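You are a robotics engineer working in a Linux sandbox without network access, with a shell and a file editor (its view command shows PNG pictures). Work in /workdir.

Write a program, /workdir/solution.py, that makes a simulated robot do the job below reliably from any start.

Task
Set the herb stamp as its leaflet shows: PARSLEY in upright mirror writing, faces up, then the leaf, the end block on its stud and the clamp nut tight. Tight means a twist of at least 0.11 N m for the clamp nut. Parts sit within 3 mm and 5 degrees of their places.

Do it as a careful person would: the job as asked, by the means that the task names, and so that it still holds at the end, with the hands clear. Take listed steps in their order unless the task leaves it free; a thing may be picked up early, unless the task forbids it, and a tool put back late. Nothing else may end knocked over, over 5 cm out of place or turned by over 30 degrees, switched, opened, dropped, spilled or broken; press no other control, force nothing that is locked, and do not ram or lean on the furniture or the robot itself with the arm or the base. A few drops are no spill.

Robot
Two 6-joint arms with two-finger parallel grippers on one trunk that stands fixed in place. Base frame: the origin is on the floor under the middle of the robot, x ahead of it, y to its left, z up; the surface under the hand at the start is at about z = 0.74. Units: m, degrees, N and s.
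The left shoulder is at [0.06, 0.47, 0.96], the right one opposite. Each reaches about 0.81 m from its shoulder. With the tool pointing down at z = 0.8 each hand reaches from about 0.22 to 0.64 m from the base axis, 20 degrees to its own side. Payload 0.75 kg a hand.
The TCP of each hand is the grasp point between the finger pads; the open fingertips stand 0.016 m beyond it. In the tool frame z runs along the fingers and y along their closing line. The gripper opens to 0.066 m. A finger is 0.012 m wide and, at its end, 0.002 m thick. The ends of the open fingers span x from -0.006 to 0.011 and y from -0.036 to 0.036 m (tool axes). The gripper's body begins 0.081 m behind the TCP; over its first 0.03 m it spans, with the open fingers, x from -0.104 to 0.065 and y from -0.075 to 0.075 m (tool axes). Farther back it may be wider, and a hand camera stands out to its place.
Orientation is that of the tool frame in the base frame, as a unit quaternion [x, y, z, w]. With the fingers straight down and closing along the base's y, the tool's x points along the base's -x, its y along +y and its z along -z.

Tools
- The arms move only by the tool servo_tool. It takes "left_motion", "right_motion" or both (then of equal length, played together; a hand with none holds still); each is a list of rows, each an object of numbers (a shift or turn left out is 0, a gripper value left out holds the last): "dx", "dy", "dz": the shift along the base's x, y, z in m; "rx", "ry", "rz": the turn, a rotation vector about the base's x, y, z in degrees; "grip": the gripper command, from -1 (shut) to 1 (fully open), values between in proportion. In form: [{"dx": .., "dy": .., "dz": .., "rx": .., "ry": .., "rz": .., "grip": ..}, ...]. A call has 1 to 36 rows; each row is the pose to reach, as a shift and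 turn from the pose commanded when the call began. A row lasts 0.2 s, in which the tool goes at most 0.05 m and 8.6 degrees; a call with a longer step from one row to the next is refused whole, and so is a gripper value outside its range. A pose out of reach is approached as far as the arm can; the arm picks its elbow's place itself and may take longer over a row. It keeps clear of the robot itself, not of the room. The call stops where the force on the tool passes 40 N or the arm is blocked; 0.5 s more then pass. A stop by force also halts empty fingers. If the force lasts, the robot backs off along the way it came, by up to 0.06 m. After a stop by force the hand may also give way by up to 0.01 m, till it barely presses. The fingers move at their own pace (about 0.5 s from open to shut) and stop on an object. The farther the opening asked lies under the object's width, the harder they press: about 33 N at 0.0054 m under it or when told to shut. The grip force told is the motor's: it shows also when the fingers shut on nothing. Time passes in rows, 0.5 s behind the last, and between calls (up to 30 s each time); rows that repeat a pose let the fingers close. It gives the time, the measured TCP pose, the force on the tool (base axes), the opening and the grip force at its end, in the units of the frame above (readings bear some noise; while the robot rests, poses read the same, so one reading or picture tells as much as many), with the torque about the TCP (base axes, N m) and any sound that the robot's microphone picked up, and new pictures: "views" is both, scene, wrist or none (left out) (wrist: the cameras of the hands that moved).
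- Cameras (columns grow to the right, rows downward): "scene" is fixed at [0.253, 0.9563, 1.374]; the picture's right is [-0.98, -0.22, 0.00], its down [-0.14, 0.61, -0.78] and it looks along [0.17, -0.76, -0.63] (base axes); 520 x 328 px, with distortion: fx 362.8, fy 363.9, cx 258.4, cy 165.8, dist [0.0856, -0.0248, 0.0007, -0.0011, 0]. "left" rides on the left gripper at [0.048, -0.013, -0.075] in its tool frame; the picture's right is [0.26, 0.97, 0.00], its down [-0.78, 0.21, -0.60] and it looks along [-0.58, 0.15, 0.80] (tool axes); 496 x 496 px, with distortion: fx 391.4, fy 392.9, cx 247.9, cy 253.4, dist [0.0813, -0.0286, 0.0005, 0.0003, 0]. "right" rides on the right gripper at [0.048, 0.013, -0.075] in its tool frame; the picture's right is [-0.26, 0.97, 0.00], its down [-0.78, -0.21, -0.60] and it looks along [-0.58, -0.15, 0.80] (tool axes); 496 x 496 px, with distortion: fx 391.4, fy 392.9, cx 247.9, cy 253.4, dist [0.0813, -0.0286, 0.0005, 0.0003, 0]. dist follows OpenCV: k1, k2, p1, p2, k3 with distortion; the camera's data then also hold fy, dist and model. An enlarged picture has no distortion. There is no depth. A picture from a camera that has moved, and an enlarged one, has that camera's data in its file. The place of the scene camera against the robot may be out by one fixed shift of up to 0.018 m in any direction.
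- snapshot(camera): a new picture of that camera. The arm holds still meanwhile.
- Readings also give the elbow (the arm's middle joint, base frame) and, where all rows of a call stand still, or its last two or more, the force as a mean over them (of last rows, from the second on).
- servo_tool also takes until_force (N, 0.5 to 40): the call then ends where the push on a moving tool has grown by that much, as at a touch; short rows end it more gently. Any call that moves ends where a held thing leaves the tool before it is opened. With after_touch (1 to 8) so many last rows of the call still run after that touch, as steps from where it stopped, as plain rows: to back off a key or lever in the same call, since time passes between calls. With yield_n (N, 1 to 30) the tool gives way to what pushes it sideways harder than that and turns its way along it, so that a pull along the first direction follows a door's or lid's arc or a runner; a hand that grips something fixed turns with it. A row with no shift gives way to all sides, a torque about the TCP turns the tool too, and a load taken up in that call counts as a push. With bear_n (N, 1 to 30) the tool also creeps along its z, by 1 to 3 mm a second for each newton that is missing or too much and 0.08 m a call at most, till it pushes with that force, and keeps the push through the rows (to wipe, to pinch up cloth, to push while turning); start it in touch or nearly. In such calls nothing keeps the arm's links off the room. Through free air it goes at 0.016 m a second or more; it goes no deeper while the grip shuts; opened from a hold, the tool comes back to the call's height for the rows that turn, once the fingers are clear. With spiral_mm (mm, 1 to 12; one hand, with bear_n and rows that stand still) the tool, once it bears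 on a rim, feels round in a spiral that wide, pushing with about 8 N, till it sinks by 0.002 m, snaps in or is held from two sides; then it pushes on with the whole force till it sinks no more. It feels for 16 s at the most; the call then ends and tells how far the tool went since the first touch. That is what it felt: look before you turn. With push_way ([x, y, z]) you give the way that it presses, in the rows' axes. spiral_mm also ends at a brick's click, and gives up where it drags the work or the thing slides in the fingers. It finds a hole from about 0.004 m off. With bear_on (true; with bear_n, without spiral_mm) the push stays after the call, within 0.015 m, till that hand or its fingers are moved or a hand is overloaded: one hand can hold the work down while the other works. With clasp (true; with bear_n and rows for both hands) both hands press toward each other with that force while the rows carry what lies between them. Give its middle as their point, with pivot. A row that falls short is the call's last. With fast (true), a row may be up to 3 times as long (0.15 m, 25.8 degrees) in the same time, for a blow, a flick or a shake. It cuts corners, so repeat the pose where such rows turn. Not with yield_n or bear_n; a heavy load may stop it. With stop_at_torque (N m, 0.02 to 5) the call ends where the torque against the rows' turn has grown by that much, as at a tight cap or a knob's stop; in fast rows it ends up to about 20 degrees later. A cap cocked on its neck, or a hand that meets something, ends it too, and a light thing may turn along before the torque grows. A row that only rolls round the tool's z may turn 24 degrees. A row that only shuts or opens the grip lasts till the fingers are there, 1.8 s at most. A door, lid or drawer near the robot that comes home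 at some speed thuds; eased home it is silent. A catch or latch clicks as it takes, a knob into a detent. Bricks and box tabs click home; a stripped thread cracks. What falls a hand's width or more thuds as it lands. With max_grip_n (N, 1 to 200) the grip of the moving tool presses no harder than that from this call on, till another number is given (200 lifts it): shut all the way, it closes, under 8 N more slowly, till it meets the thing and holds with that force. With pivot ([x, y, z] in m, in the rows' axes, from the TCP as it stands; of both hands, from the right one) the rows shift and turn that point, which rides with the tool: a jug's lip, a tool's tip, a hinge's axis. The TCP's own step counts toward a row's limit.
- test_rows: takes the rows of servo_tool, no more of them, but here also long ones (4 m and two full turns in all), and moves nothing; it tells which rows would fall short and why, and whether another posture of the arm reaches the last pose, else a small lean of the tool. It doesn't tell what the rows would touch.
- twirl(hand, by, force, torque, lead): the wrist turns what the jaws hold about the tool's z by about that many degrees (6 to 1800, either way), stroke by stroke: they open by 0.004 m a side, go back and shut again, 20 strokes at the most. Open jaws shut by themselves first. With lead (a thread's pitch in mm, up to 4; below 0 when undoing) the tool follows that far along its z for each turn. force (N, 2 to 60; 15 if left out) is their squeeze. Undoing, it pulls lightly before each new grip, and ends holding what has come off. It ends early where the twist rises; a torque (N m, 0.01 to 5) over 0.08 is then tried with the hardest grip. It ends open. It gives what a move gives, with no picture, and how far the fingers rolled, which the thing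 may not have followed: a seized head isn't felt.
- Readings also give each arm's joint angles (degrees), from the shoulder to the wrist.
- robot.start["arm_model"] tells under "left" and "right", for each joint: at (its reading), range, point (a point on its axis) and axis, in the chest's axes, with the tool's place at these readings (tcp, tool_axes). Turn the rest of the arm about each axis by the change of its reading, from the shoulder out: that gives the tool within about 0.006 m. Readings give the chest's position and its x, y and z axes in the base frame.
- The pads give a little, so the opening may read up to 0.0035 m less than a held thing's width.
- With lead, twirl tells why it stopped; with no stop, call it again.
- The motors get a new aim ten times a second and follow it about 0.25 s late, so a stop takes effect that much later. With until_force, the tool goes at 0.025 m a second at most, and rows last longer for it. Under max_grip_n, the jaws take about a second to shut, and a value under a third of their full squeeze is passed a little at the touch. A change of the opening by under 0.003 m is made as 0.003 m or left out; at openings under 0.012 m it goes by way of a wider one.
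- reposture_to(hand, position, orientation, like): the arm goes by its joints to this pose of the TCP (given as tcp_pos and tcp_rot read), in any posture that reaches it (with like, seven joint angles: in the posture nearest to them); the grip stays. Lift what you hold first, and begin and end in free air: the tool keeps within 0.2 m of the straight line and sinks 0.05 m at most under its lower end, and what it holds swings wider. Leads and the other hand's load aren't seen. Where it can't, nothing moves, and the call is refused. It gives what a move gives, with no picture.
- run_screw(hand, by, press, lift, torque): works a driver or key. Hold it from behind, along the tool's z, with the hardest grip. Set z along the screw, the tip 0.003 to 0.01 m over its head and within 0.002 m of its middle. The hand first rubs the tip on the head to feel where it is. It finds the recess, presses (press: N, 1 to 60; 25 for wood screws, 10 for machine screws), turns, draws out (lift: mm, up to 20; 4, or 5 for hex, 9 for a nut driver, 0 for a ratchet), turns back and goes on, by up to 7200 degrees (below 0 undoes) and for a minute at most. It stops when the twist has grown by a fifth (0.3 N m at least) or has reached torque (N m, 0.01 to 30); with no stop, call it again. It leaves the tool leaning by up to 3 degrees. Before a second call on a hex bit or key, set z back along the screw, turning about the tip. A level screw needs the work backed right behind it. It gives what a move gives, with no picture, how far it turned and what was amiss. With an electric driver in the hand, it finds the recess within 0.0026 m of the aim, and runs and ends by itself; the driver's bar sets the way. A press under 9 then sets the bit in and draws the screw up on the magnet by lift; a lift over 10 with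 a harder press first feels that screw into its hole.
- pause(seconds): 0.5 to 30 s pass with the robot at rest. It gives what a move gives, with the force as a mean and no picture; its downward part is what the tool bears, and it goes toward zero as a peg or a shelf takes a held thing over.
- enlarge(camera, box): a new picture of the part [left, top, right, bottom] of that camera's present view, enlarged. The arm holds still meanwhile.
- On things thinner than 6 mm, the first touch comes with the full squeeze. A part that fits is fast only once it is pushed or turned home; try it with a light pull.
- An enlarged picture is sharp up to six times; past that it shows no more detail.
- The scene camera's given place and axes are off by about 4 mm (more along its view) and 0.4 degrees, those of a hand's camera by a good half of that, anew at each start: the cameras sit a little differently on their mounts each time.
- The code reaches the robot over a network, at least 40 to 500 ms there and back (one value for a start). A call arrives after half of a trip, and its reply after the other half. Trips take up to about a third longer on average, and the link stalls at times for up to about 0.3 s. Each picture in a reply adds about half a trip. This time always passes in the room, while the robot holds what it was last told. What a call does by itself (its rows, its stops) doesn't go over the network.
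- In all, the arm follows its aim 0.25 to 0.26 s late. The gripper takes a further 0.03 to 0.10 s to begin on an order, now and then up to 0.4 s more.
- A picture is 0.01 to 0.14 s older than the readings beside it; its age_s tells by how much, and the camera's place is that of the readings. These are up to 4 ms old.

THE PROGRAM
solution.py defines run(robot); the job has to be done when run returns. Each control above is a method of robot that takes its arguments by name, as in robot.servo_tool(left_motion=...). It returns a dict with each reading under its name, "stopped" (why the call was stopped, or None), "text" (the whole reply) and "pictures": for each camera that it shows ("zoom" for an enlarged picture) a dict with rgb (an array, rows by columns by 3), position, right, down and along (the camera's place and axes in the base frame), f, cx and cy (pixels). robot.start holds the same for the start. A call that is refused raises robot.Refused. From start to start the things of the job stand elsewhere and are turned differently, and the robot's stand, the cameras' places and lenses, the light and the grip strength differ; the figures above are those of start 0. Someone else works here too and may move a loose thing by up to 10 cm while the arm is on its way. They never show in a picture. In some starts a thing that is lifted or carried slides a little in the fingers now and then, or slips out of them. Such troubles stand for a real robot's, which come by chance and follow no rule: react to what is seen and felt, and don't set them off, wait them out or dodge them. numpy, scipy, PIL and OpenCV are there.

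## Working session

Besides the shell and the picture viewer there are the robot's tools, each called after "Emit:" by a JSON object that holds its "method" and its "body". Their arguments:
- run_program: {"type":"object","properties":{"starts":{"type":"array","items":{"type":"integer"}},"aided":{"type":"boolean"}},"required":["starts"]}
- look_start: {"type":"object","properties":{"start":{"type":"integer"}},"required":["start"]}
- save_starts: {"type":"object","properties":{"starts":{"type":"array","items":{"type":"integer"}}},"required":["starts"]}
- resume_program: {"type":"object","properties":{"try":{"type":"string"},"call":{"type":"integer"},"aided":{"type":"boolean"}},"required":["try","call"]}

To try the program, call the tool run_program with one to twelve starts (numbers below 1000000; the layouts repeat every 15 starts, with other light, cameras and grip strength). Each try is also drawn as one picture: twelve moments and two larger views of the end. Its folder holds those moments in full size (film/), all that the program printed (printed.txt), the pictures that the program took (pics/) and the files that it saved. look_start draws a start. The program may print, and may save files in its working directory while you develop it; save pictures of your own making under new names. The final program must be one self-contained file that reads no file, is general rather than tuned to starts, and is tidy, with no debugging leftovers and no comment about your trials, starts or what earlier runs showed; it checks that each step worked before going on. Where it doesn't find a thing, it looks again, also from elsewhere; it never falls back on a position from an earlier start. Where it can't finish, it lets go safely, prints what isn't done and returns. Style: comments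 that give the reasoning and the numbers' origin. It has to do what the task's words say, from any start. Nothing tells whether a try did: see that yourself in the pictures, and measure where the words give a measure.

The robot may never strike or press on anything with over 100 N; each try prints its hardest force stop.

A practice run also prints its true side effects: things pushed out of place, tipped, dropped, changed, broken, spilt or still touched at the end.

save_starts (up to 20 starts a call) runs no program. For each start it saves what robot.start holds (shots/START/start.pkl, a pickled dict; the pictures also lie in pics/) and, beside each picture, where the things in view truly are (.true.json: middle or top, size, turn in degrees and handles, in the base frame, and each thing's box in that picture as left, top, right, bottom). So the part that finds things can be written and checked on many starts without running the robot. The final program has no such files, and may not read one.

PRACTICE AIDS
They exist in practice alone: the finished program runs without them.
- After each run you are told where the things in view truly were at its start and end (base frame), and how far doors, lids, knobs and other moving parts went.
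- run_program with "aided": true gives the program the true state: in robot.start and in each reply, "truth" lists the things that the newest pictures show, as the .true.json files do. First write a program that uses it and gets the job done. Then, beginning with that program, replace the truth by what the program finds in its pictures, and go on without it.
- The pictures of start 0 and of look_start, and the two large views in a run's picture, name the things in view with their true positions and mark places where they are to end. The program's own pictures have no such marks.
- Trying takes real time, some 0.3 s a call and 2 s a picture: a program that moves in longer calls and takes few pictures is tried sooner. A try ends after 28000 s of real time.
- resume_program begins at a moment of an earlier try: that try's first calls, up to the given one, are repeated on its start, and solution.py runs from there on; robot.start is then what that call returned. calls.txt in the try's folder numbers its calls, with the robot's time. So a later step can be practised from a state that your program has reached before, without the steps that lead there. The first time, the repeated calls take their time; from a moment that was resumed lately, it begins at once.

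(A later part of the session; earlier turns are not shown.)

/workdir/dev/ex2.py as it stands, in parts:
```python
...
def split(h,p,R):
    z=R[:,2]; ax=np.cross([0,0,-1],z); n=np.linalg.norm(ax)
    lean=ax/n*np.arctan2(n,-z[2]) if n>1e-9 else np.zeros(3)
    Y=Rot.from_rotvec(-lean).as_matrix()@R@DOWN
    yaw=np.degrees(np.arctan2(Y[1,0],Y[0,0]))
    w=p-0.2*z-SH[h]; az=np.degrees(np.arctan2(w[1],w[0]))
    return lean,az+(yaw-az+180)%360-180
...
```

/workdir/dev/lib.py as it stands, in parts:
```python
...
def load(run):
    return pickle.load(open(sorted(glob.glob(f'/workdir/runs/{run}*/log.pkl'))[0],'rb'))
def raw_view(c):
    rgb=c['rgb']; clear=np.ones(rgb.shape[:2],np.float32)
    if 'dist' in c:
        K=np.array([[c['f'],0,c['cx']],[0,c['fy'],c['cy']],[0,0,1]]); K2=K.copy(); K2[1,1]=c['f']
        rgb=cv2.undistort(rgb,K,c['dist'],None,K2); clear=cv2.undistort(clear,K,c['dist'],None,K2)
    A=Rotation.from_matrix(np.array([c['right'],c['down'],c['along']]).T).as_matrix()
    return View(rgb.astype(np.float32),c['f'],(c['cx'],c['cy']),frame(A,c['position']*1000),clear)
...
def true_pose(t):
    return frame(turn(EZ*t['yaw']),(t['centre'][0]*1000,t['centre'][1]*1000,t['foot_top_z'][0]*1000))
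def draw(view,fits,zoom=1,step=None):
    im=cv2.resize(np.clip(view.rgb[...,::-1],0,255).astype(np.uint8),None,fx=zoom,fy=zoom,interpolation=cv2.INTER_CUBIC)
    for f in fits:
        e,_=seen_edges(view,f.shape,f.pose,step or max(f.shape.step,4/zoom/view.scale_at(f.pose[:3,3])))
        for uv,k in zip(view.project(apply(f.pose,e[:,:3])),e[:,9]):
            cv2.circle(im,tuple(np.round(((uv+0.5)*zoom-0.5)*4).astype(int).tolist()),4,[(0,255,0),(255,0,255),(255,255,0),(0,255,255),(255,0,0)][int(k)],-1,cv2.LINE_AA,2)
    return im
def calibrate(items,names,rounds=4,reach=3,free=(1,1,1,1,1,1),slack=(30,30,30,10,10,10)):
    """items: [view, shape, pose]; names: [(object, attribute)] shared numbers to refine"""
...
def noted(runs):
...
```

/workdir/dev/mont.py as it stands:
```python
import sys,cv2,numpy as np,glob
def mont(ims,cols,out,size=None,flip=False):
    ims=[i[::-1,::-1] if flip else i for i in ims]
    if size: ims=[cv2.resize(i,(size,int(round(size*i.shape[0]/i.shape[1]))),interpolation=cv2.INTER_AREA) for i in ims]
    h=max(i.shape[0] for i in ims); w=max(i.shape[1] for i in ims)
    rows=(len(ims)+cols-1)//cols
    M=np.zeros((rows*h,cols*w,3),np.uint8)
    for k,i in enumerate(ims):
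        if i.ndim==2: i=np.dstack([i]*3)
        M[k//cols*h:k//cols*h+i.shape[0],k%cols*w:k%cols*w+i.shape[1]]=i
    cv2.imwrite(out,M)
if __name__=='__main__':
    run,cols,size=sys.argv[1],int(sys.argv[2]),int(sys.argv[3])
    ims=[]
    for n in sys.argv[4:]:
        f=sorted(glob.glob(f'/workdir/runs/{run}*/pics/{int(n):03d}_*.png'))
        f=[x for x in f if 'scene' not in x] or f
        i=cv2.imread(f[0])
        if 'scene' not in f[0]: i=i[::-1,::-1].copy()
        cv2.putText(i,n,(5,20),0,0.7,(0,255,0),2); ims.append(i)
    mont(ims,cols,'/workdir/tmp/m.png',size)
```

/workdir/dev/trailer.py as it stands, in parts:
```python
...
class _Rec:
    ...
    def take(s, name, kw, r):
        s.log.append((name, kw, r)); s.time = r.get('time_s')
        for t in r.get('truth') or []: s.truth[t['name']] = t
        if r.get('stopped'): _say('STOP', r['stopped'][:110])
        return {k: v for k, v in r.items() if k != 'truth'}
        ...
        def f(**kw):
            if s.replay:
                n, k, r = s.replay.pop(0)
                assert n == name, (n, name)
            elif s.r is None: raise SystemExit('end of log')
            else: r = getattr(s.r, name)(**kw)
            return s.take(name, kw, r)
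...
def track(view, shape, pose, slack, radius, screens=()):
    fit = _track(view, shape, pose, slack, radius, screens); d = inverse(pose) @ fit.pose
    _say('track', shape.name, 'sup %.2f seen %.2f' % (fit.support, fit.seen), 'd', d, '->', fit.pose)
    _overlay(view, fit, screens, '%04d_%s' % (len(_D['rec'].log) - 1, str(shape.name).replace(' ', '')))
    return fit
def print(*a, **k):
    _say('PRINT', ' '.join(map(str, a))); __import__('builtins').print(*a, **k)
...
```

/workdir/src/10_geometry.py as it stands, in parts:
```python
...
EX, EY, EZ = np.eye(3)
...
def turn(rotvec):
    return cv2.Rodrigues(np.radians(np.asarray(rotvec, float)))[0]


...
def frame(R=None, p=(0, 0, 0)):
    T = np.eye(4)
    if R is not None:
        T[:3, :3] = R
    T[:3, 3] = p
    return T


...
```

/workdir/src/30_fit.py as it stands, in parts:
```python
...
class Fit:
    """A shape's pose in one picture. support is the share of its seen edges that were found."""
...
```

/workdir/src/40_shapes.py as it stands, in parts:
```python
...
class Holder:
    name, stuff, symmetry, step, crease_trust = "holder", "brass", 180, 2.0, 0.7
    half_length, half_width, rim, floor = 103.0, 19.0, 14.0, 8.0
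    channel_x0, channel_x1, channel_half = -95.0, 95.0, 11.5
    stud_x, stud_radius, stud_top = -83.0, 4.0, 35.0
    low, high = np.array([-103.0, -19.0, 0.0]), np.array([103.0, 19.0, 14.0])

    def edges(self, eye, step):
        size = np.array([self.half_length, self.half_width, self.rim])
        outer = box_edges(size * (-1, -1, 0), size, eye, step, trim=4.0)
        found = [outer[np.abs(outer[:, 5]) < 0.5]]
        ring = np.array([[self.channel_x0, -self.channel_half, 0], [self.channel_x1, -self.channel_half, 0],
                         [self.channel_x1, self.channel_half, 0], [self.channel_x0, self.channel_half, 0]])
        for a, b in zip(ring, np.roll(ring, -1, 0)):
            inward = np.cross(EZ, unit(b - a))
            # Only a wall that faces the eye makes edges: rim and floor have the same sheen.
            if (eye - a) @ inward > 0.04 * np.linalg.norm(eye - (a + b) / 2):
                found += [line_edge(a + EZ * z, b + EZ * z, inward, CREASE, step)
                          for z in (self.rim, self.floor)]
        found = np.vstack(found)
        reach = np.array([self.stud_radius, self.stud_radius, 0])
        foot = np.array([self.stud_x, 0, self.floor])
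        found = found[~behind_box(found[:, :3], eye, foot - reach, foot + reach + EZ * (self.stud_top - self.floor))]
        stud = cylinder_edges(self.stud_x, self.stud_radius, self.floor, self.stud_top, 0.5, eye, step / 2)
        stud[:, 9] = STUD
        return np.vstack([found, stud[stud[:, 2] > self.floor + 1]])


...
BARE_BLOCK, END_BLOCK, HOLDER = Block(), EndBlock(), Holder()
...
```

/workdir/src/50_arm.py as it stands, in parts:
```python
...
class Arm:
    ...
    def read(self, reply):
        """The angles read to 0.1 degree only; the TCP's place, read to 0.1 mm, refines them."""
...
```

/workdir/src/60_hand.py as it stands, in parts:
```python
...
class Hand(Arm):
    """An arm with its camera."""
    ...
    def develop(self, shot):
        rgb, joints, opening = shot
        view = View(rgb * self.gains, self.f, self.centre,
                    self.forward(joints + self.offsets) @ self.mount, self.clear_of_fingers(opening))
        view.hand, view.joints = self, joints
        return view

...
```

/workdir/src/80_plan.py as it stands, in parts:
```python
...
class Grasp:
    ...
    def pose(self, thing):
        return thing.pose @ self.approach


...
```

```bash
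cd /workdir; sed -i "s/s.time = r.get('time_s')/s.time = r.get('time_s') or getattr(s, 'time', 0)/" dev/trailer.py; cut -c1-200 runs/016_start8/trace.txt | grep -v '^ *[0-9]*  *move . .* 9[0-9][0-9]\.[0-9]|' | head -170; ls runs/016_start8
```

```text
   0  survey 980
   0   look_over [520. 100. 740.] 650.00 980
  33    offsets left [-0.5 -0.  -0.1  1.4 -0.9 -2.7] [0.8 0.3 0.4 0.2 0.4 0.2]
  33    offsets right [-0.3 -0.1 -0.  -0.1  1.  -0.2] [0.7 0.6 0.9 0.9 1.4 1.2]
  33  holder [333.4 -11.4 744.2] y83 up1.0 true [327 -11 758] y83 t0
  33  P [561.4 181.1 757.6] y-139 up1.0 true [560 181 755] y-139 t0
  33  A [536.1 474.7 752.9] y-33 up1.0 true [532 475 755] y-34 t0
  33  R [312.9 263.  753.1] y-154 up1.0 true [309 264 755] y-154 t0
  33  S [472.1 114.  753.7] y-27 up1.0 true [470 116 755] y-27 t0
  33  L [384.9 162.6 750.4] y42 up1.0 true [380 167 755] y44 t0
  33  E [475.4 502.3 751.8] y5 up1.0 true [471 503 755] y5 t0
  33  Y [508.7 196.2 752.2] y45 up1.0 true [506 198 755] y45 t0
  33  leaf [717.9 415.1 754.7] y38 up1.0 true [712 416 755] y39 t0
  33  end block [497.4 -79.1 751.1] y-116 up1.0 true [495 -78 748] y-115 t0
  33  clamp nut [441.3  20.9 746.8] y0 up1.0 true [437  23 746] y-15 t0
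  33 choose_setter
  33 bring_holder
  33  take holder grasp(left w38 lean-10 skew0 along0 cost310)
  35    move l [334.8 0.3 808.6|y83.2 l10.0] off [-2.9  1.5 -3. ] F [ 0.   1.  -0.1] w56.0
  36    track holder sup 0.89 seen 0.58 d [-0.7 1.3 8.9|8.4 -0.4 -0.1] -> [331.7 -11.9 745.8|-3.8 0.3 83.0]
  36    seen holder [331.2 -11.8 752.8] y83.0 true [327 -11 758] y83 t0
  37    move l [333.6 -10.0 762.8|y84.2 l15.3] off [1.2 1.  2.8] F [-3.6  3.6  1.2] w56.0
  38    track holder sup 0.68 seen 0.63 d [0.2 -0.0 -0.3|-0.6 0.3 0.1] -> [331.3 -11.6 745.5|-0.6 0.3 83.1]
  38 PRINT the holder is not where it was
  38 recover the holder is not where it was
  39   grip 66.00 w65.4 f0 [333.6 -9.1 766.3|y84.2 l15.4]
  40   move l [346.1 -1.6 819.3|y84.2 l15.4] off [-0.5 -0.8 -6.7] F [ 2.  -2.4 -0.5] w65.9
  40  seek holder
  40   PRINT Looking for the holder
  40   look_over [331.2 -11.8 752.8] 130 920
  48 bring_holder
  48  ferry L (143)
  48   take L grasp(left w22 lean0 skew0 along0 cost0)
  52     move l [384.5 162.3 818.8|y-137.6 l0.0] off [-4.7  1.2 -5.5] F [-2.6  1.3  0.8] w40.0
  53     track L sup 0.85 seen 1.00 d [2.3 4.1 5.5|-0.0 0.3 1.5] -> [383.8 167.2 741.0|-0.0 0.3 43.9]
  53     seen L [383.8 167.3 755.9] y43.9 true [380 167 755] y44 t0
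  54     move l [383.5 166.9 769.3|y-136.1 l0.0] off [ 2.3  0.2 -0.4] F [0.6 0.1 0.6] w40.0
  55     track L sup 0.83 seen 1.00 d [-0.2 -0.1 0.3|0.0 0.2 0.4] -> [383.8 167.1 741.4|0.0 0.2 44.3]
  55     seen L [383.8 167.1 756.2] y44.3 true [380 167 755] y44 t0
  56     move l [383.5 166.8 769.6|y-135.7 l0.0] off [-0.7  0.3 -1.3] F [-0.1  1.5 -0.2] w40.0
  57     track L sup 0.72 seen 1.00 d [-0.2 -0.2 -0.4|-0.2 0.1 0.2] -> [383.8 166.8 741.0|-0.2 0.1 44.5]
  57     seen L [383.8 166.9 755.9] y44.5 true [380 167 755] y44 t0
  58     grip 0 w20.8 f33 [383.0 166.8 768.5|y-135.7 l0.1]
  59    move l [423.6 163.7 820.3|y-140.0 l0.0] off [-0.9  0.5 -1. ] F [-1.8  1.   0.8] w20.8
  60    track L sup 0.77 seen 0.53 d [0.2 -0.1 1.4|0.0 0.2 -0.3] -> [423.4 164.6 792.5|0.2 0.2 39.9]
  60    hold [-0.7 0.1 -26.9|0.0 0.2 179.7] w20.8 at [423.4 164.6 792.5|0.2 0.2 39.9] true [419 164 806] y40 t0
  61    move l [423.3 163.5 766.4|y-139.7 l0.2] off [ 0.6 -0.4  1.7] F [-1.3  0.8  4.4] w20.8
  61   let_go left
  62     grip 40.00 w39.8 f0 [424.4 162.6 768.1|y-139.9 l0.3]
  63     move l [424.1 162.7 823.1|y-139.9 l0.3] off [ 0.2  0.1 -2.8] F [0.  0.5 0.6] w39.8
  64    track L sup 0.78 seen 1.00 d [0.2 0.2 -0.6|0.2 0.2 -0.1] -> [424.6 163.9 740.6|0.2 0.2 39.7]
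  64    seen L [424.7 163.9 755.4] y39.7 true [421 163 755] y40 t0
  64  take holder grasp(left w38 lean0 skew0 along60 cost0)
  65    move l [334.7 45.6 817.5|y-96.8 l0.0] off [-0.   1.3 -1. ] F [ 0.1  0.5 -0.7] w55.8
  66    track holder sup 0.84 seen 0.94 d [2.3 -2.3 1.8|1.5 0.3 -0.1] -> [330.1 -11.5 745.3|1.5 0.3 83.0]
  66    seen holder [330.3 -11.5 752.3] y83.0 true [327 -11 758] y83 t0
  67    move l [337.6 47.6 764.3|y-97.0 l0.0] off [-2.6  1.3 -0.4] F [-0.4  2.1  0.3] w55.8
  68    track holder sup 0.77 seen 0.77 d [2.9 0.1 0.0|0.3 0.4 -0.1] -> [330.5 -8.6 745.4|0.3 0.4 82.9]
  68    seen holder [330.6  -8.5 752.4] y82.9 true [327 -11 758] y83 t0
  69    move l [337.9 50.5 764.4|y-97.1 l0.0] off [ 1.7 -1.1 -1.4] F [ 1.6 -1.2 -0.8] w55.8
  70    track holder sup 0.80 seen 0.77 d [-0.8 -0.1 0.0|0.6 0.4 0.0] -> [330.6 -9.4 745.4|0.6 0.4 83.0]
  70    seen holder [330.7  -9.3 752.4] y83.0 true [327 -11 758] y83 t0
  71    move l [338.0 49.7 764.4|y-97.0 l0.0] off [-0.1 -1.5  0.3] F [ 0.4 -2.  -0.8] w55.8
  72    track holder sup 0.79 seen 0.79 d [0.9 0.1 -0.1|0.6 0.4 -0.1] -> [330.7 -8.4 745.3|0.6 0.4 82.9]
  72    seen holder [330.8  -8.3 752.3] y82.9 true [327 -11 758] y83 t0
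  73    move l [338.1 50.7 764.3|y-97.1 l0.0] off [ 1.  -2.4  0.1] F [ 1.3 -1.9 -0.3] w55.8
  74    grip 0 w37.9 f33 [338.7 48.5 764.4|y-97.1 l0.3]
  76   move l [350.7 141.6 764.8|y-96.8 l0.0] off [-3.1 -5.9 -0.7] F [ 0.3 -3.4  0.2] w37.9
  76  let_go left
  77    grip 56.00 w55.8 f0 [351.0 138.9 764.1|y-97.1 l0.1]
  78    move l [351.0 139.0 819.1|y-97.1 l0.1] off [3.4 2.1 2.2] F [ 0.6  0.1 -0.7] w55.8
  78  inspect left 12
  80    move l [332.7 22.1 850.4|y82.5 l0.0] off [ 5.9  3.9 -1.2] F [ 0.6 -1.6 -0.3] w65.9
  81    track holder sup 0.90 seen 0.90 d [-1.0 -1.5 -0.9|-1.0 0.3 -0.1] -> [341.2 75.4 744.5|-1.0 0.3 82.5]
  81    seen holder [341.1  75.5 751.5] y82.5 true [337  76 758] y83 t0
  81   PRINT 
  81 set_part P grasp(left w22 lean0 skew0 along0 cost14)
  81  take P grasp(left w22 lean0 skew0 along0 cost14)
  83    move l [561.1 180.8 826.0|y-138.7 l0.0] off [-0.3  2.7 -1.5] F [ 0.6 -1.  -0.4] w39.8
  84    track P sup 0.74 seen 1.00 d [-2.4 1.7 -1.9|-0.1 -0.0 -0.5] -> [564.4 181.4 740.8|-0.1 -0.0 -139.2]
  84    seen P [564.4 181.4 755.6] y-139.2 true [560 181 755] y-139 t0
  85    move l [564.1 181.1 769.0|y-139.2 l0.0] off [-1.7  1.1 -1.7] F [-4.5  1.6  0.1] w39.8
  86    track P sup 0.74 seen 1.00 d [0.3 0.1 0.4|0.0 -0.1 0.3] -> [564.2 181.1 741.2|0.0 -0.1 -138.8]
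  86    seen P [564.3 181.2 756. ] y-138.8 true [560 181 755] y-139 t0
  87    move l [563.9 180.8 769.4|y-138.8 l0.0] off [-0.7 -0.2  0.3] F [-4.4  2.4  0.1] w39.8
  88    track P sup 0.78 seen 1.00 d [-0.1 -0.1 0.0|0.1 -0.1 0.4] -> [564.3 181.3 741.2|0.1 -0.1 -138.5]
  88    seen P [564.3 181.3 756. ] y-138.5 true [560 181 755] y-139 t0
  89    grip 0 w20.8 f33 [563.5 180.5 771.0|y-139.2 l0.2]
  92   move l [351.7 155.8 824.7|y82.5 l0.0] off [ 0.5 -2.9  3.7] F [-0.3  0.4 -0.9] w20.8
  93   track P sup 0.84 seen 0.57 d [-0.9 0.0 -0.2|-0.0 -0.4 -0.1] -> [352.1 151.3 800.1|-0.4 0.2 82.3]
  93   hold [-1.4 0.0 -28.5|-0.0 -0.4 -0.1] w20.8 at [352.1 151.3 800.1|-0.4 0.2 82.3] true [349 151 813] y83 t0
  93   track holder sup 0.92 seen 0.18 d [-0.0 1.1 -0.4|-1.0 0.2 0.1] -> [340.0 75.6 744.1|-1.0 0.2 82.6]
  93 PRINT the holder is not where it was
  93 recover the holder is not where it was
  93 PRINT Not done: held
calls.txt
film
film.png
fits
log.pkl
pics
printed.txt
solution.py
trace.txt
```

```bash
cd /workdir; cat > dev/fits.py <<'E'
"""python fits.py RUN cols size n n n : montage of overlays -> tmp/m.png"""
import sys,glob,cv2
from mont import mont
d='/workdir/tmp/re' if sys.argv[1]=='re' else glob.glob('/workdir/runs/%s*'%sys.argv[1])[0]
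F=[f for n in sys.argv[4:] for f in sorted(glob.glob(d+'/fits/%04d_%s*'%(int(n.split(':')[0]),(n.split(':')+[''])[1])))]
mont([cv2.imread(f) for f in F],int(sys.argv[2]),'/workdir/tmp/m.png',int(sys.argv[3]))
E
cd dev; python fits.py 016 2 800 36 38 81 93:h
```

```text
(no output)
```

View /workdir/tmp/m.png

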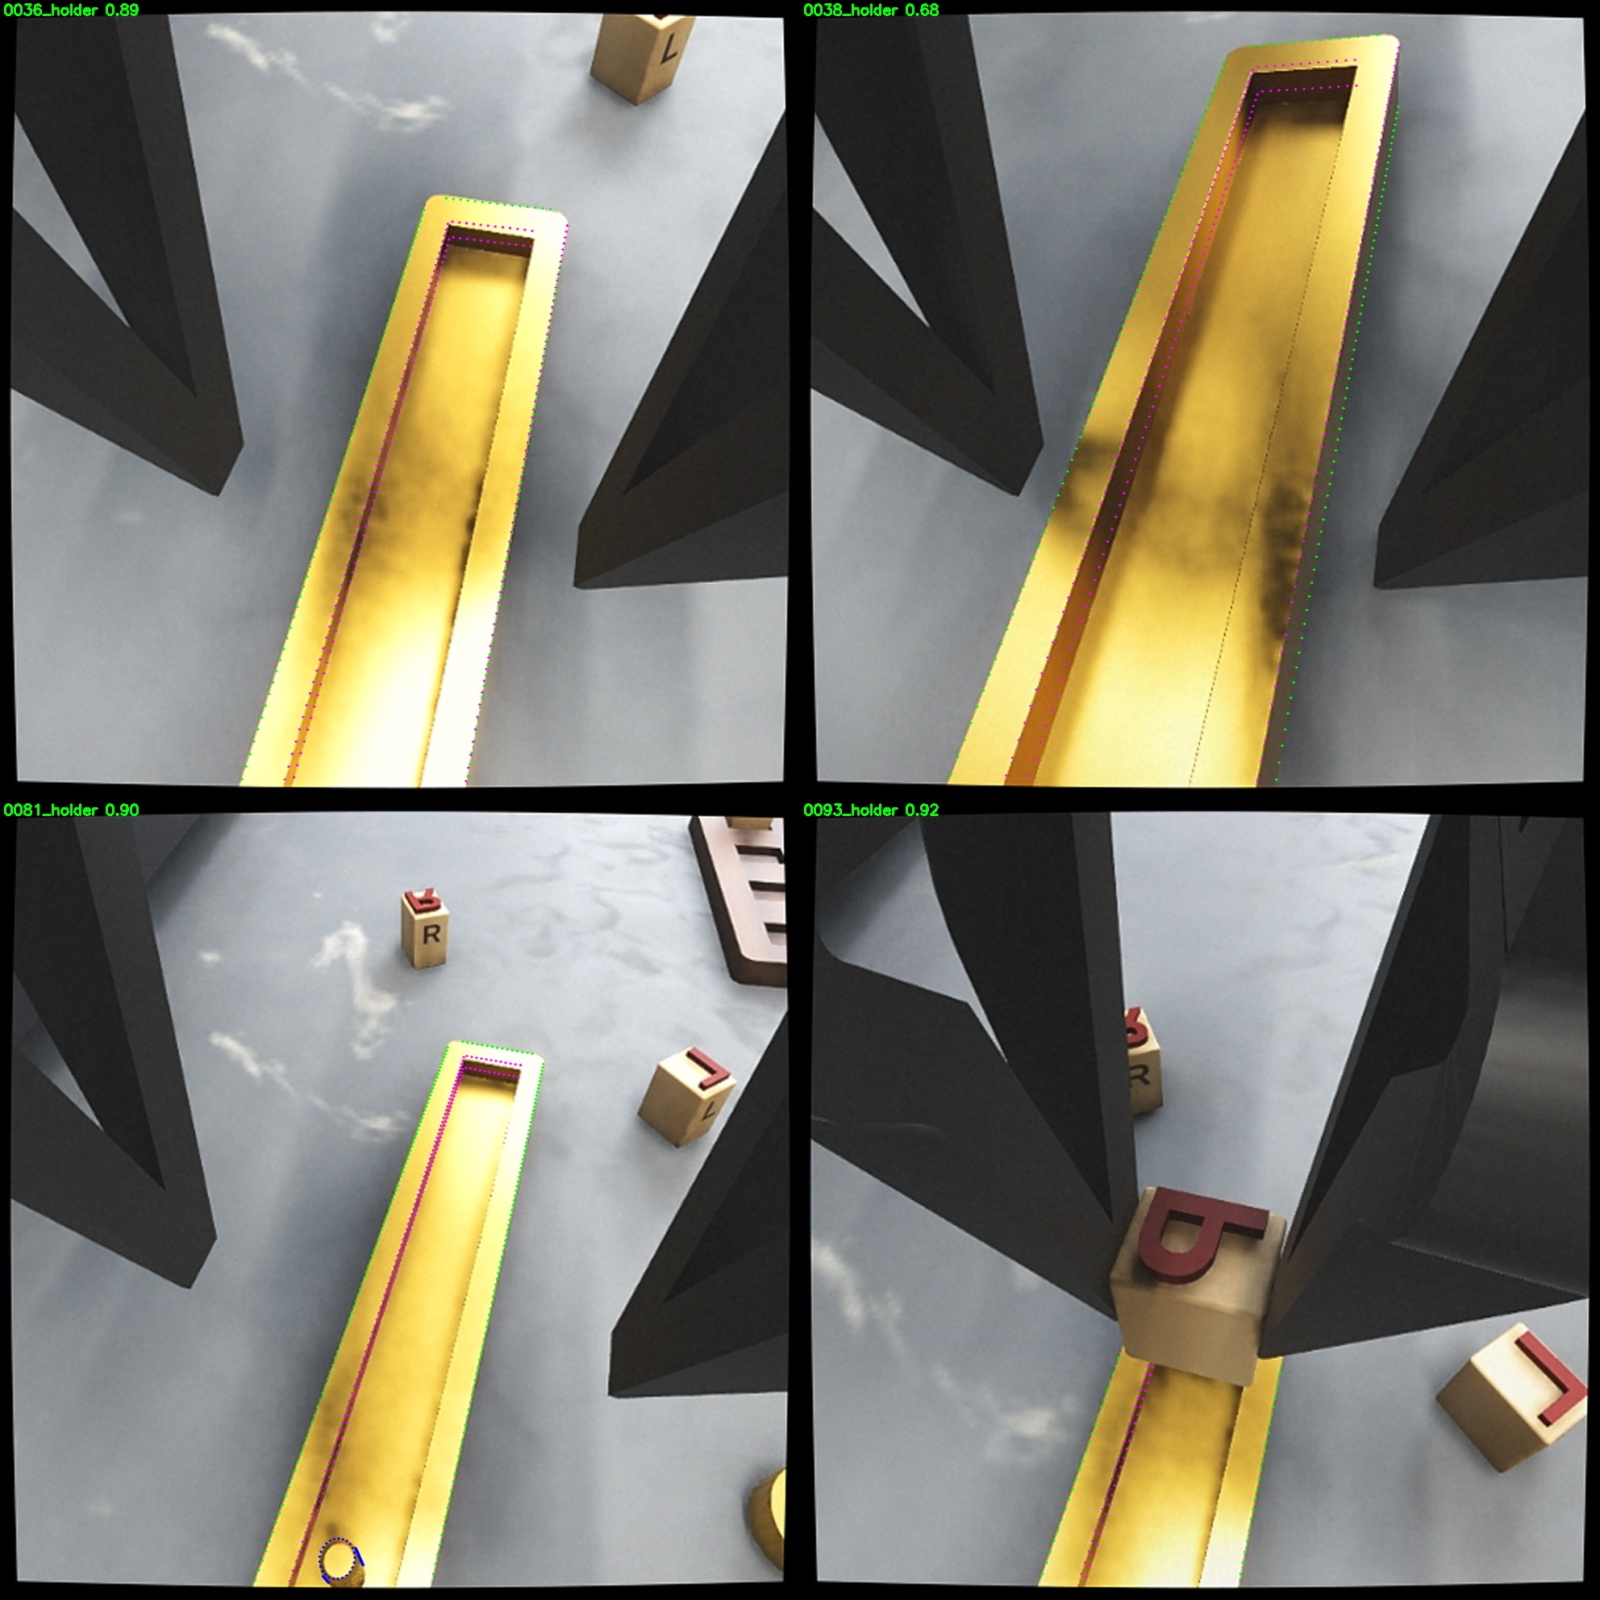

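```bash
cd /workdir/dev; cat > cal4.py <<'E'
from lib import *
class Fake:
    def __init__(s,start): s.start=start
items=[]
for run,t,pic,z in noted(['007_start0','007_start2','007_start5','007_start7','007_start10','007_start13']):
    if t['name']!='stamp holder': continue
    for c in (pic,z):
        if c is None: continue
        v=raw_view(c); items.append((run,v,true_pose(t)))
print(len(items))
log=load('016'); h=Hand(Fake(log[0][2]),'left'); h.offsets=np.array([-0.5,0,-0.1,1.4,-0.9,-2.7])
def view(i):
    r=log[i][2]; h.read(r); rgb=r['pictures']['left']['rgb'].astype(np.float32)
    return h.develop((np.clip(cv2.remap(rgb,*h.straighten,cv2.INTER_CUBIC),0,255),h.joints,h.opening))
HOLDER.rim=18; HOLDER.channel_x1=93.5; HOLDER.high[2]=18
I=[]
for i,p in((36,(331,-12)),(38,(331,-12)),(66,(330.5,-10)),(68,(330.5,-8.5)),(72,(330.5,-8.5)),(81,(341,75.5))):
    v=view(i); f=track(v,HOLDER,frame(turn(EZ*83),(*p,741)),(5,5,5,1,1,3),8); print(i,round(f.support,2),np.round(f.pose[:3,3],1)); I.append([v,HOLDER,f.pose])
calibrate(I,[(HOLDER,a) for a in('rim','floor','channel_x1','channel_x0','channel_half','stud_top','stud_x','stud_radius')],rounds=5,reach=3,slack=(30,30,30,1,1,10))
mont([draw(v,[Fit(s,T)],2)[::-1,::-1] for v,s,T in I[1:2]+I[3:4]],2,'/workdir/tmp/m.png')
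for v,s,T in I: print(np.round(T[:3,3],1))
E
python cal4.py
```

```text
18
36 0.94 [331.2 -11.  740.8]
38 0.71 [331.5 -10.3 740.2]
66 0.9 [329.5 -11.4 740.7]
68 0.93 [329.7  -9.6 740.8]
72 0.93 [329.8  -9.8 740.8]
81 0.94 [341.4  75.4 740.1]
rim=17.95(1.35) floor=8.84(1.29) channel_x1=92.90(0.17) channel_x0=-95.96(0.64) channel_half=11.51(0.02) stud_top=35.44(1.44) stud_x=-83.04(0.65) stud_radius=4.02(0.04) support 0.89
rim=17.19(1.23) floor=8.83(1.16) channel_x1=92.84(0.15) channel_x0=-96.66(0.50) channel_half=11.47(0.02) stud_top=34.70(1.33) stud_x=-83.12(0.60) stud_radius=4.02(0.04) support 0.92
rim=15.84(1.03) floor=7.81(0.97) channel_x1=92.91(0.15) channel_x0=-96.78(0.38) channel_half=11.44(0.02) stud_top=33.39(1.14) stud_x=-83.06(0.58) stud_radius=4.01(0.04) support 0.95
rim=15.21(0.86) floor=7.33(0.81) channel_x1=92.88(0.14) channel_x0=-97.02(0.37) channel_half=11.42(0.02) stud_top=32.79(0.98) stud_x=-83.07(0.57) stud_radius=4.00(0.04) support 0.95
rim=14.99(0.79) floor=7.14(0.75) channel_x1=92.88(0.14) channel_x0=-97.25(0.37) channel_half=11.42(0.02) stud_top=32.60(0.92) stud_x=-82.98(0.57) stud_radius=3.99(0.04) support 0.96
[331.7 -11.  744. ]
[331.9 -10.9 743.6]
[329.3 -10.  743.8]
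[328.8  -9.5 744.3]
[328.9  -9.7 744.2]
[341.6  75.4 743. ]
```

View /workdir/tmp/m.png

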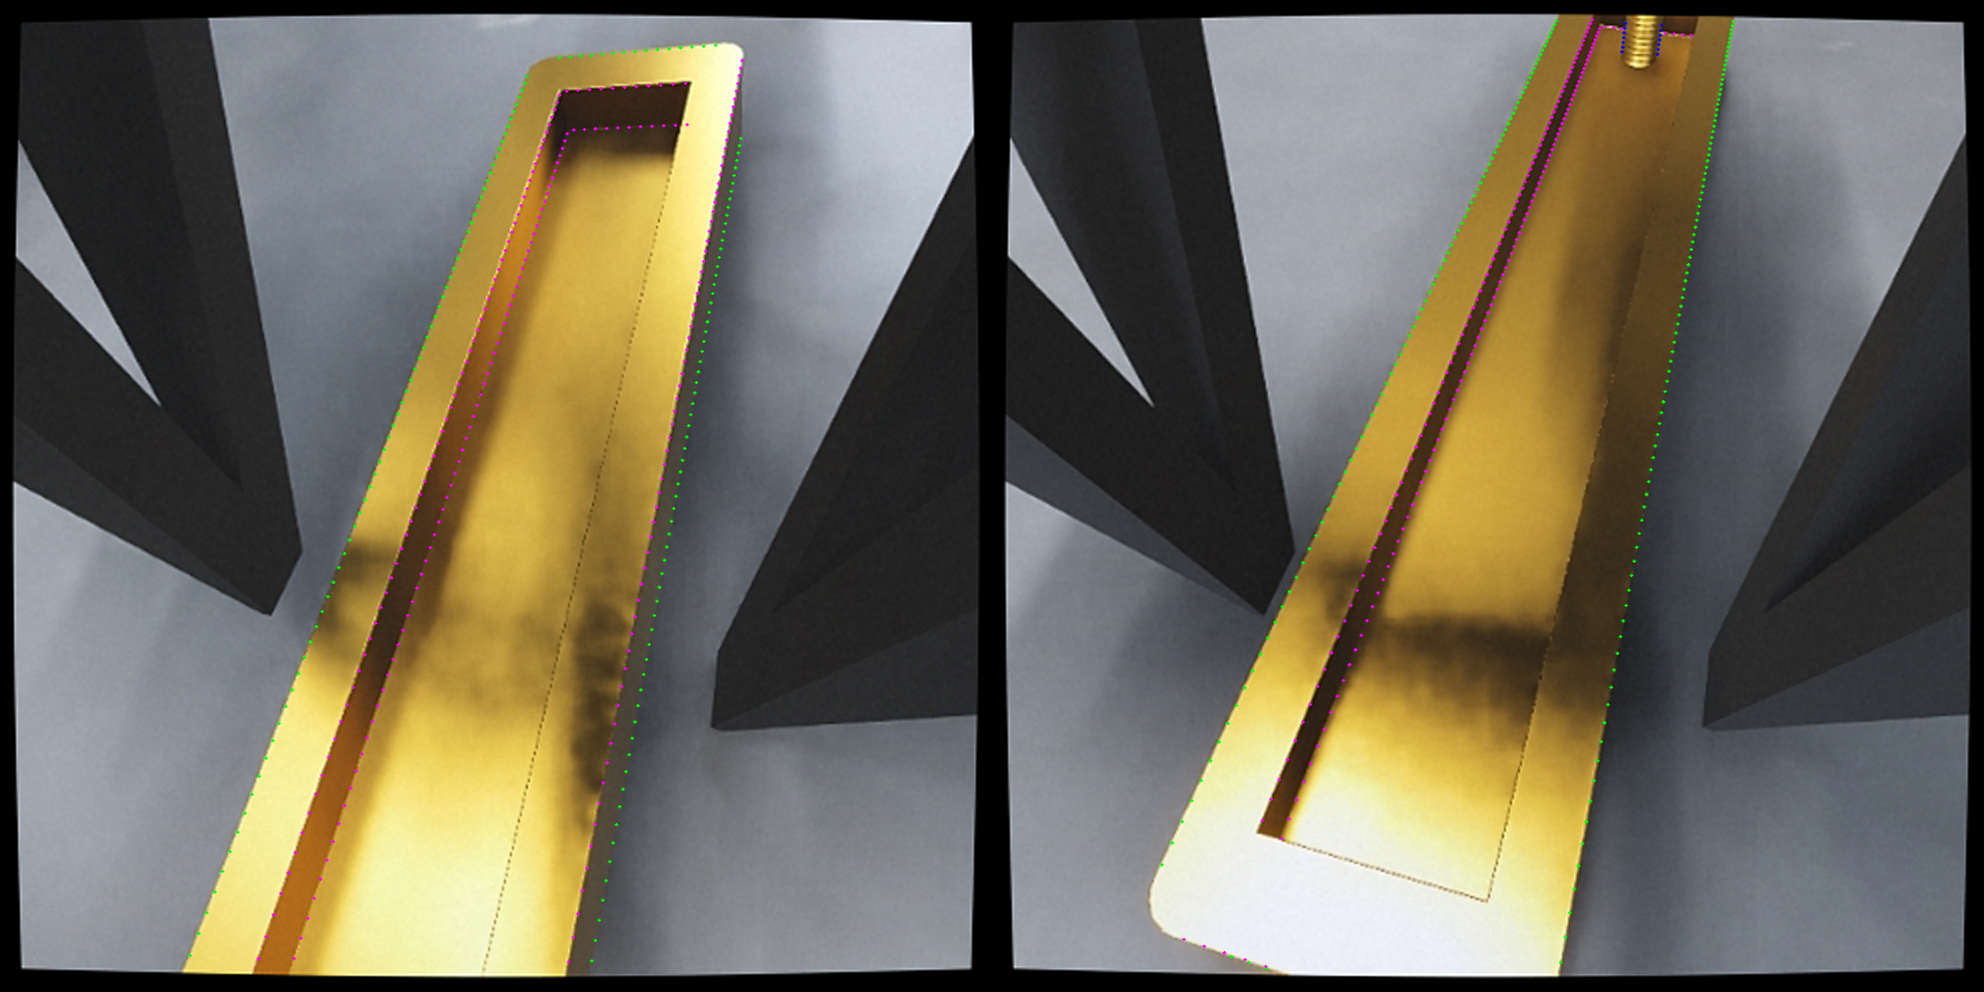

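```bash
cd /workdir; python - <<'E'
def sub(path,a,b,count=1):
    s=open(path).read(); assert a in s,(path,a); open(path,'w').write(s.replace(a,b,count))
sub('src/40_shapes.py','103.0, 19.0, 14.0, 8.0','103.0, 19.0, 16.0, 8.0')
sub('src/40_shapes.py','-95.0, 95.0, 11.5','-97.3, 93.0, 11.4')
sub('src/40_shapes.py','np.array([103.0, 19.0, 14.0])','np.array([103.0, 19.0, 16.0])')
sub('src/40_shapes.py','self.floor, self.stud_top, 0.5, eye','self.floor, self.stud_top - 1, 0.5, eye')
E
cd dev; python fits.py 016 3 600 53 57 60 84 86 93:P
```

```text
(no output)
```

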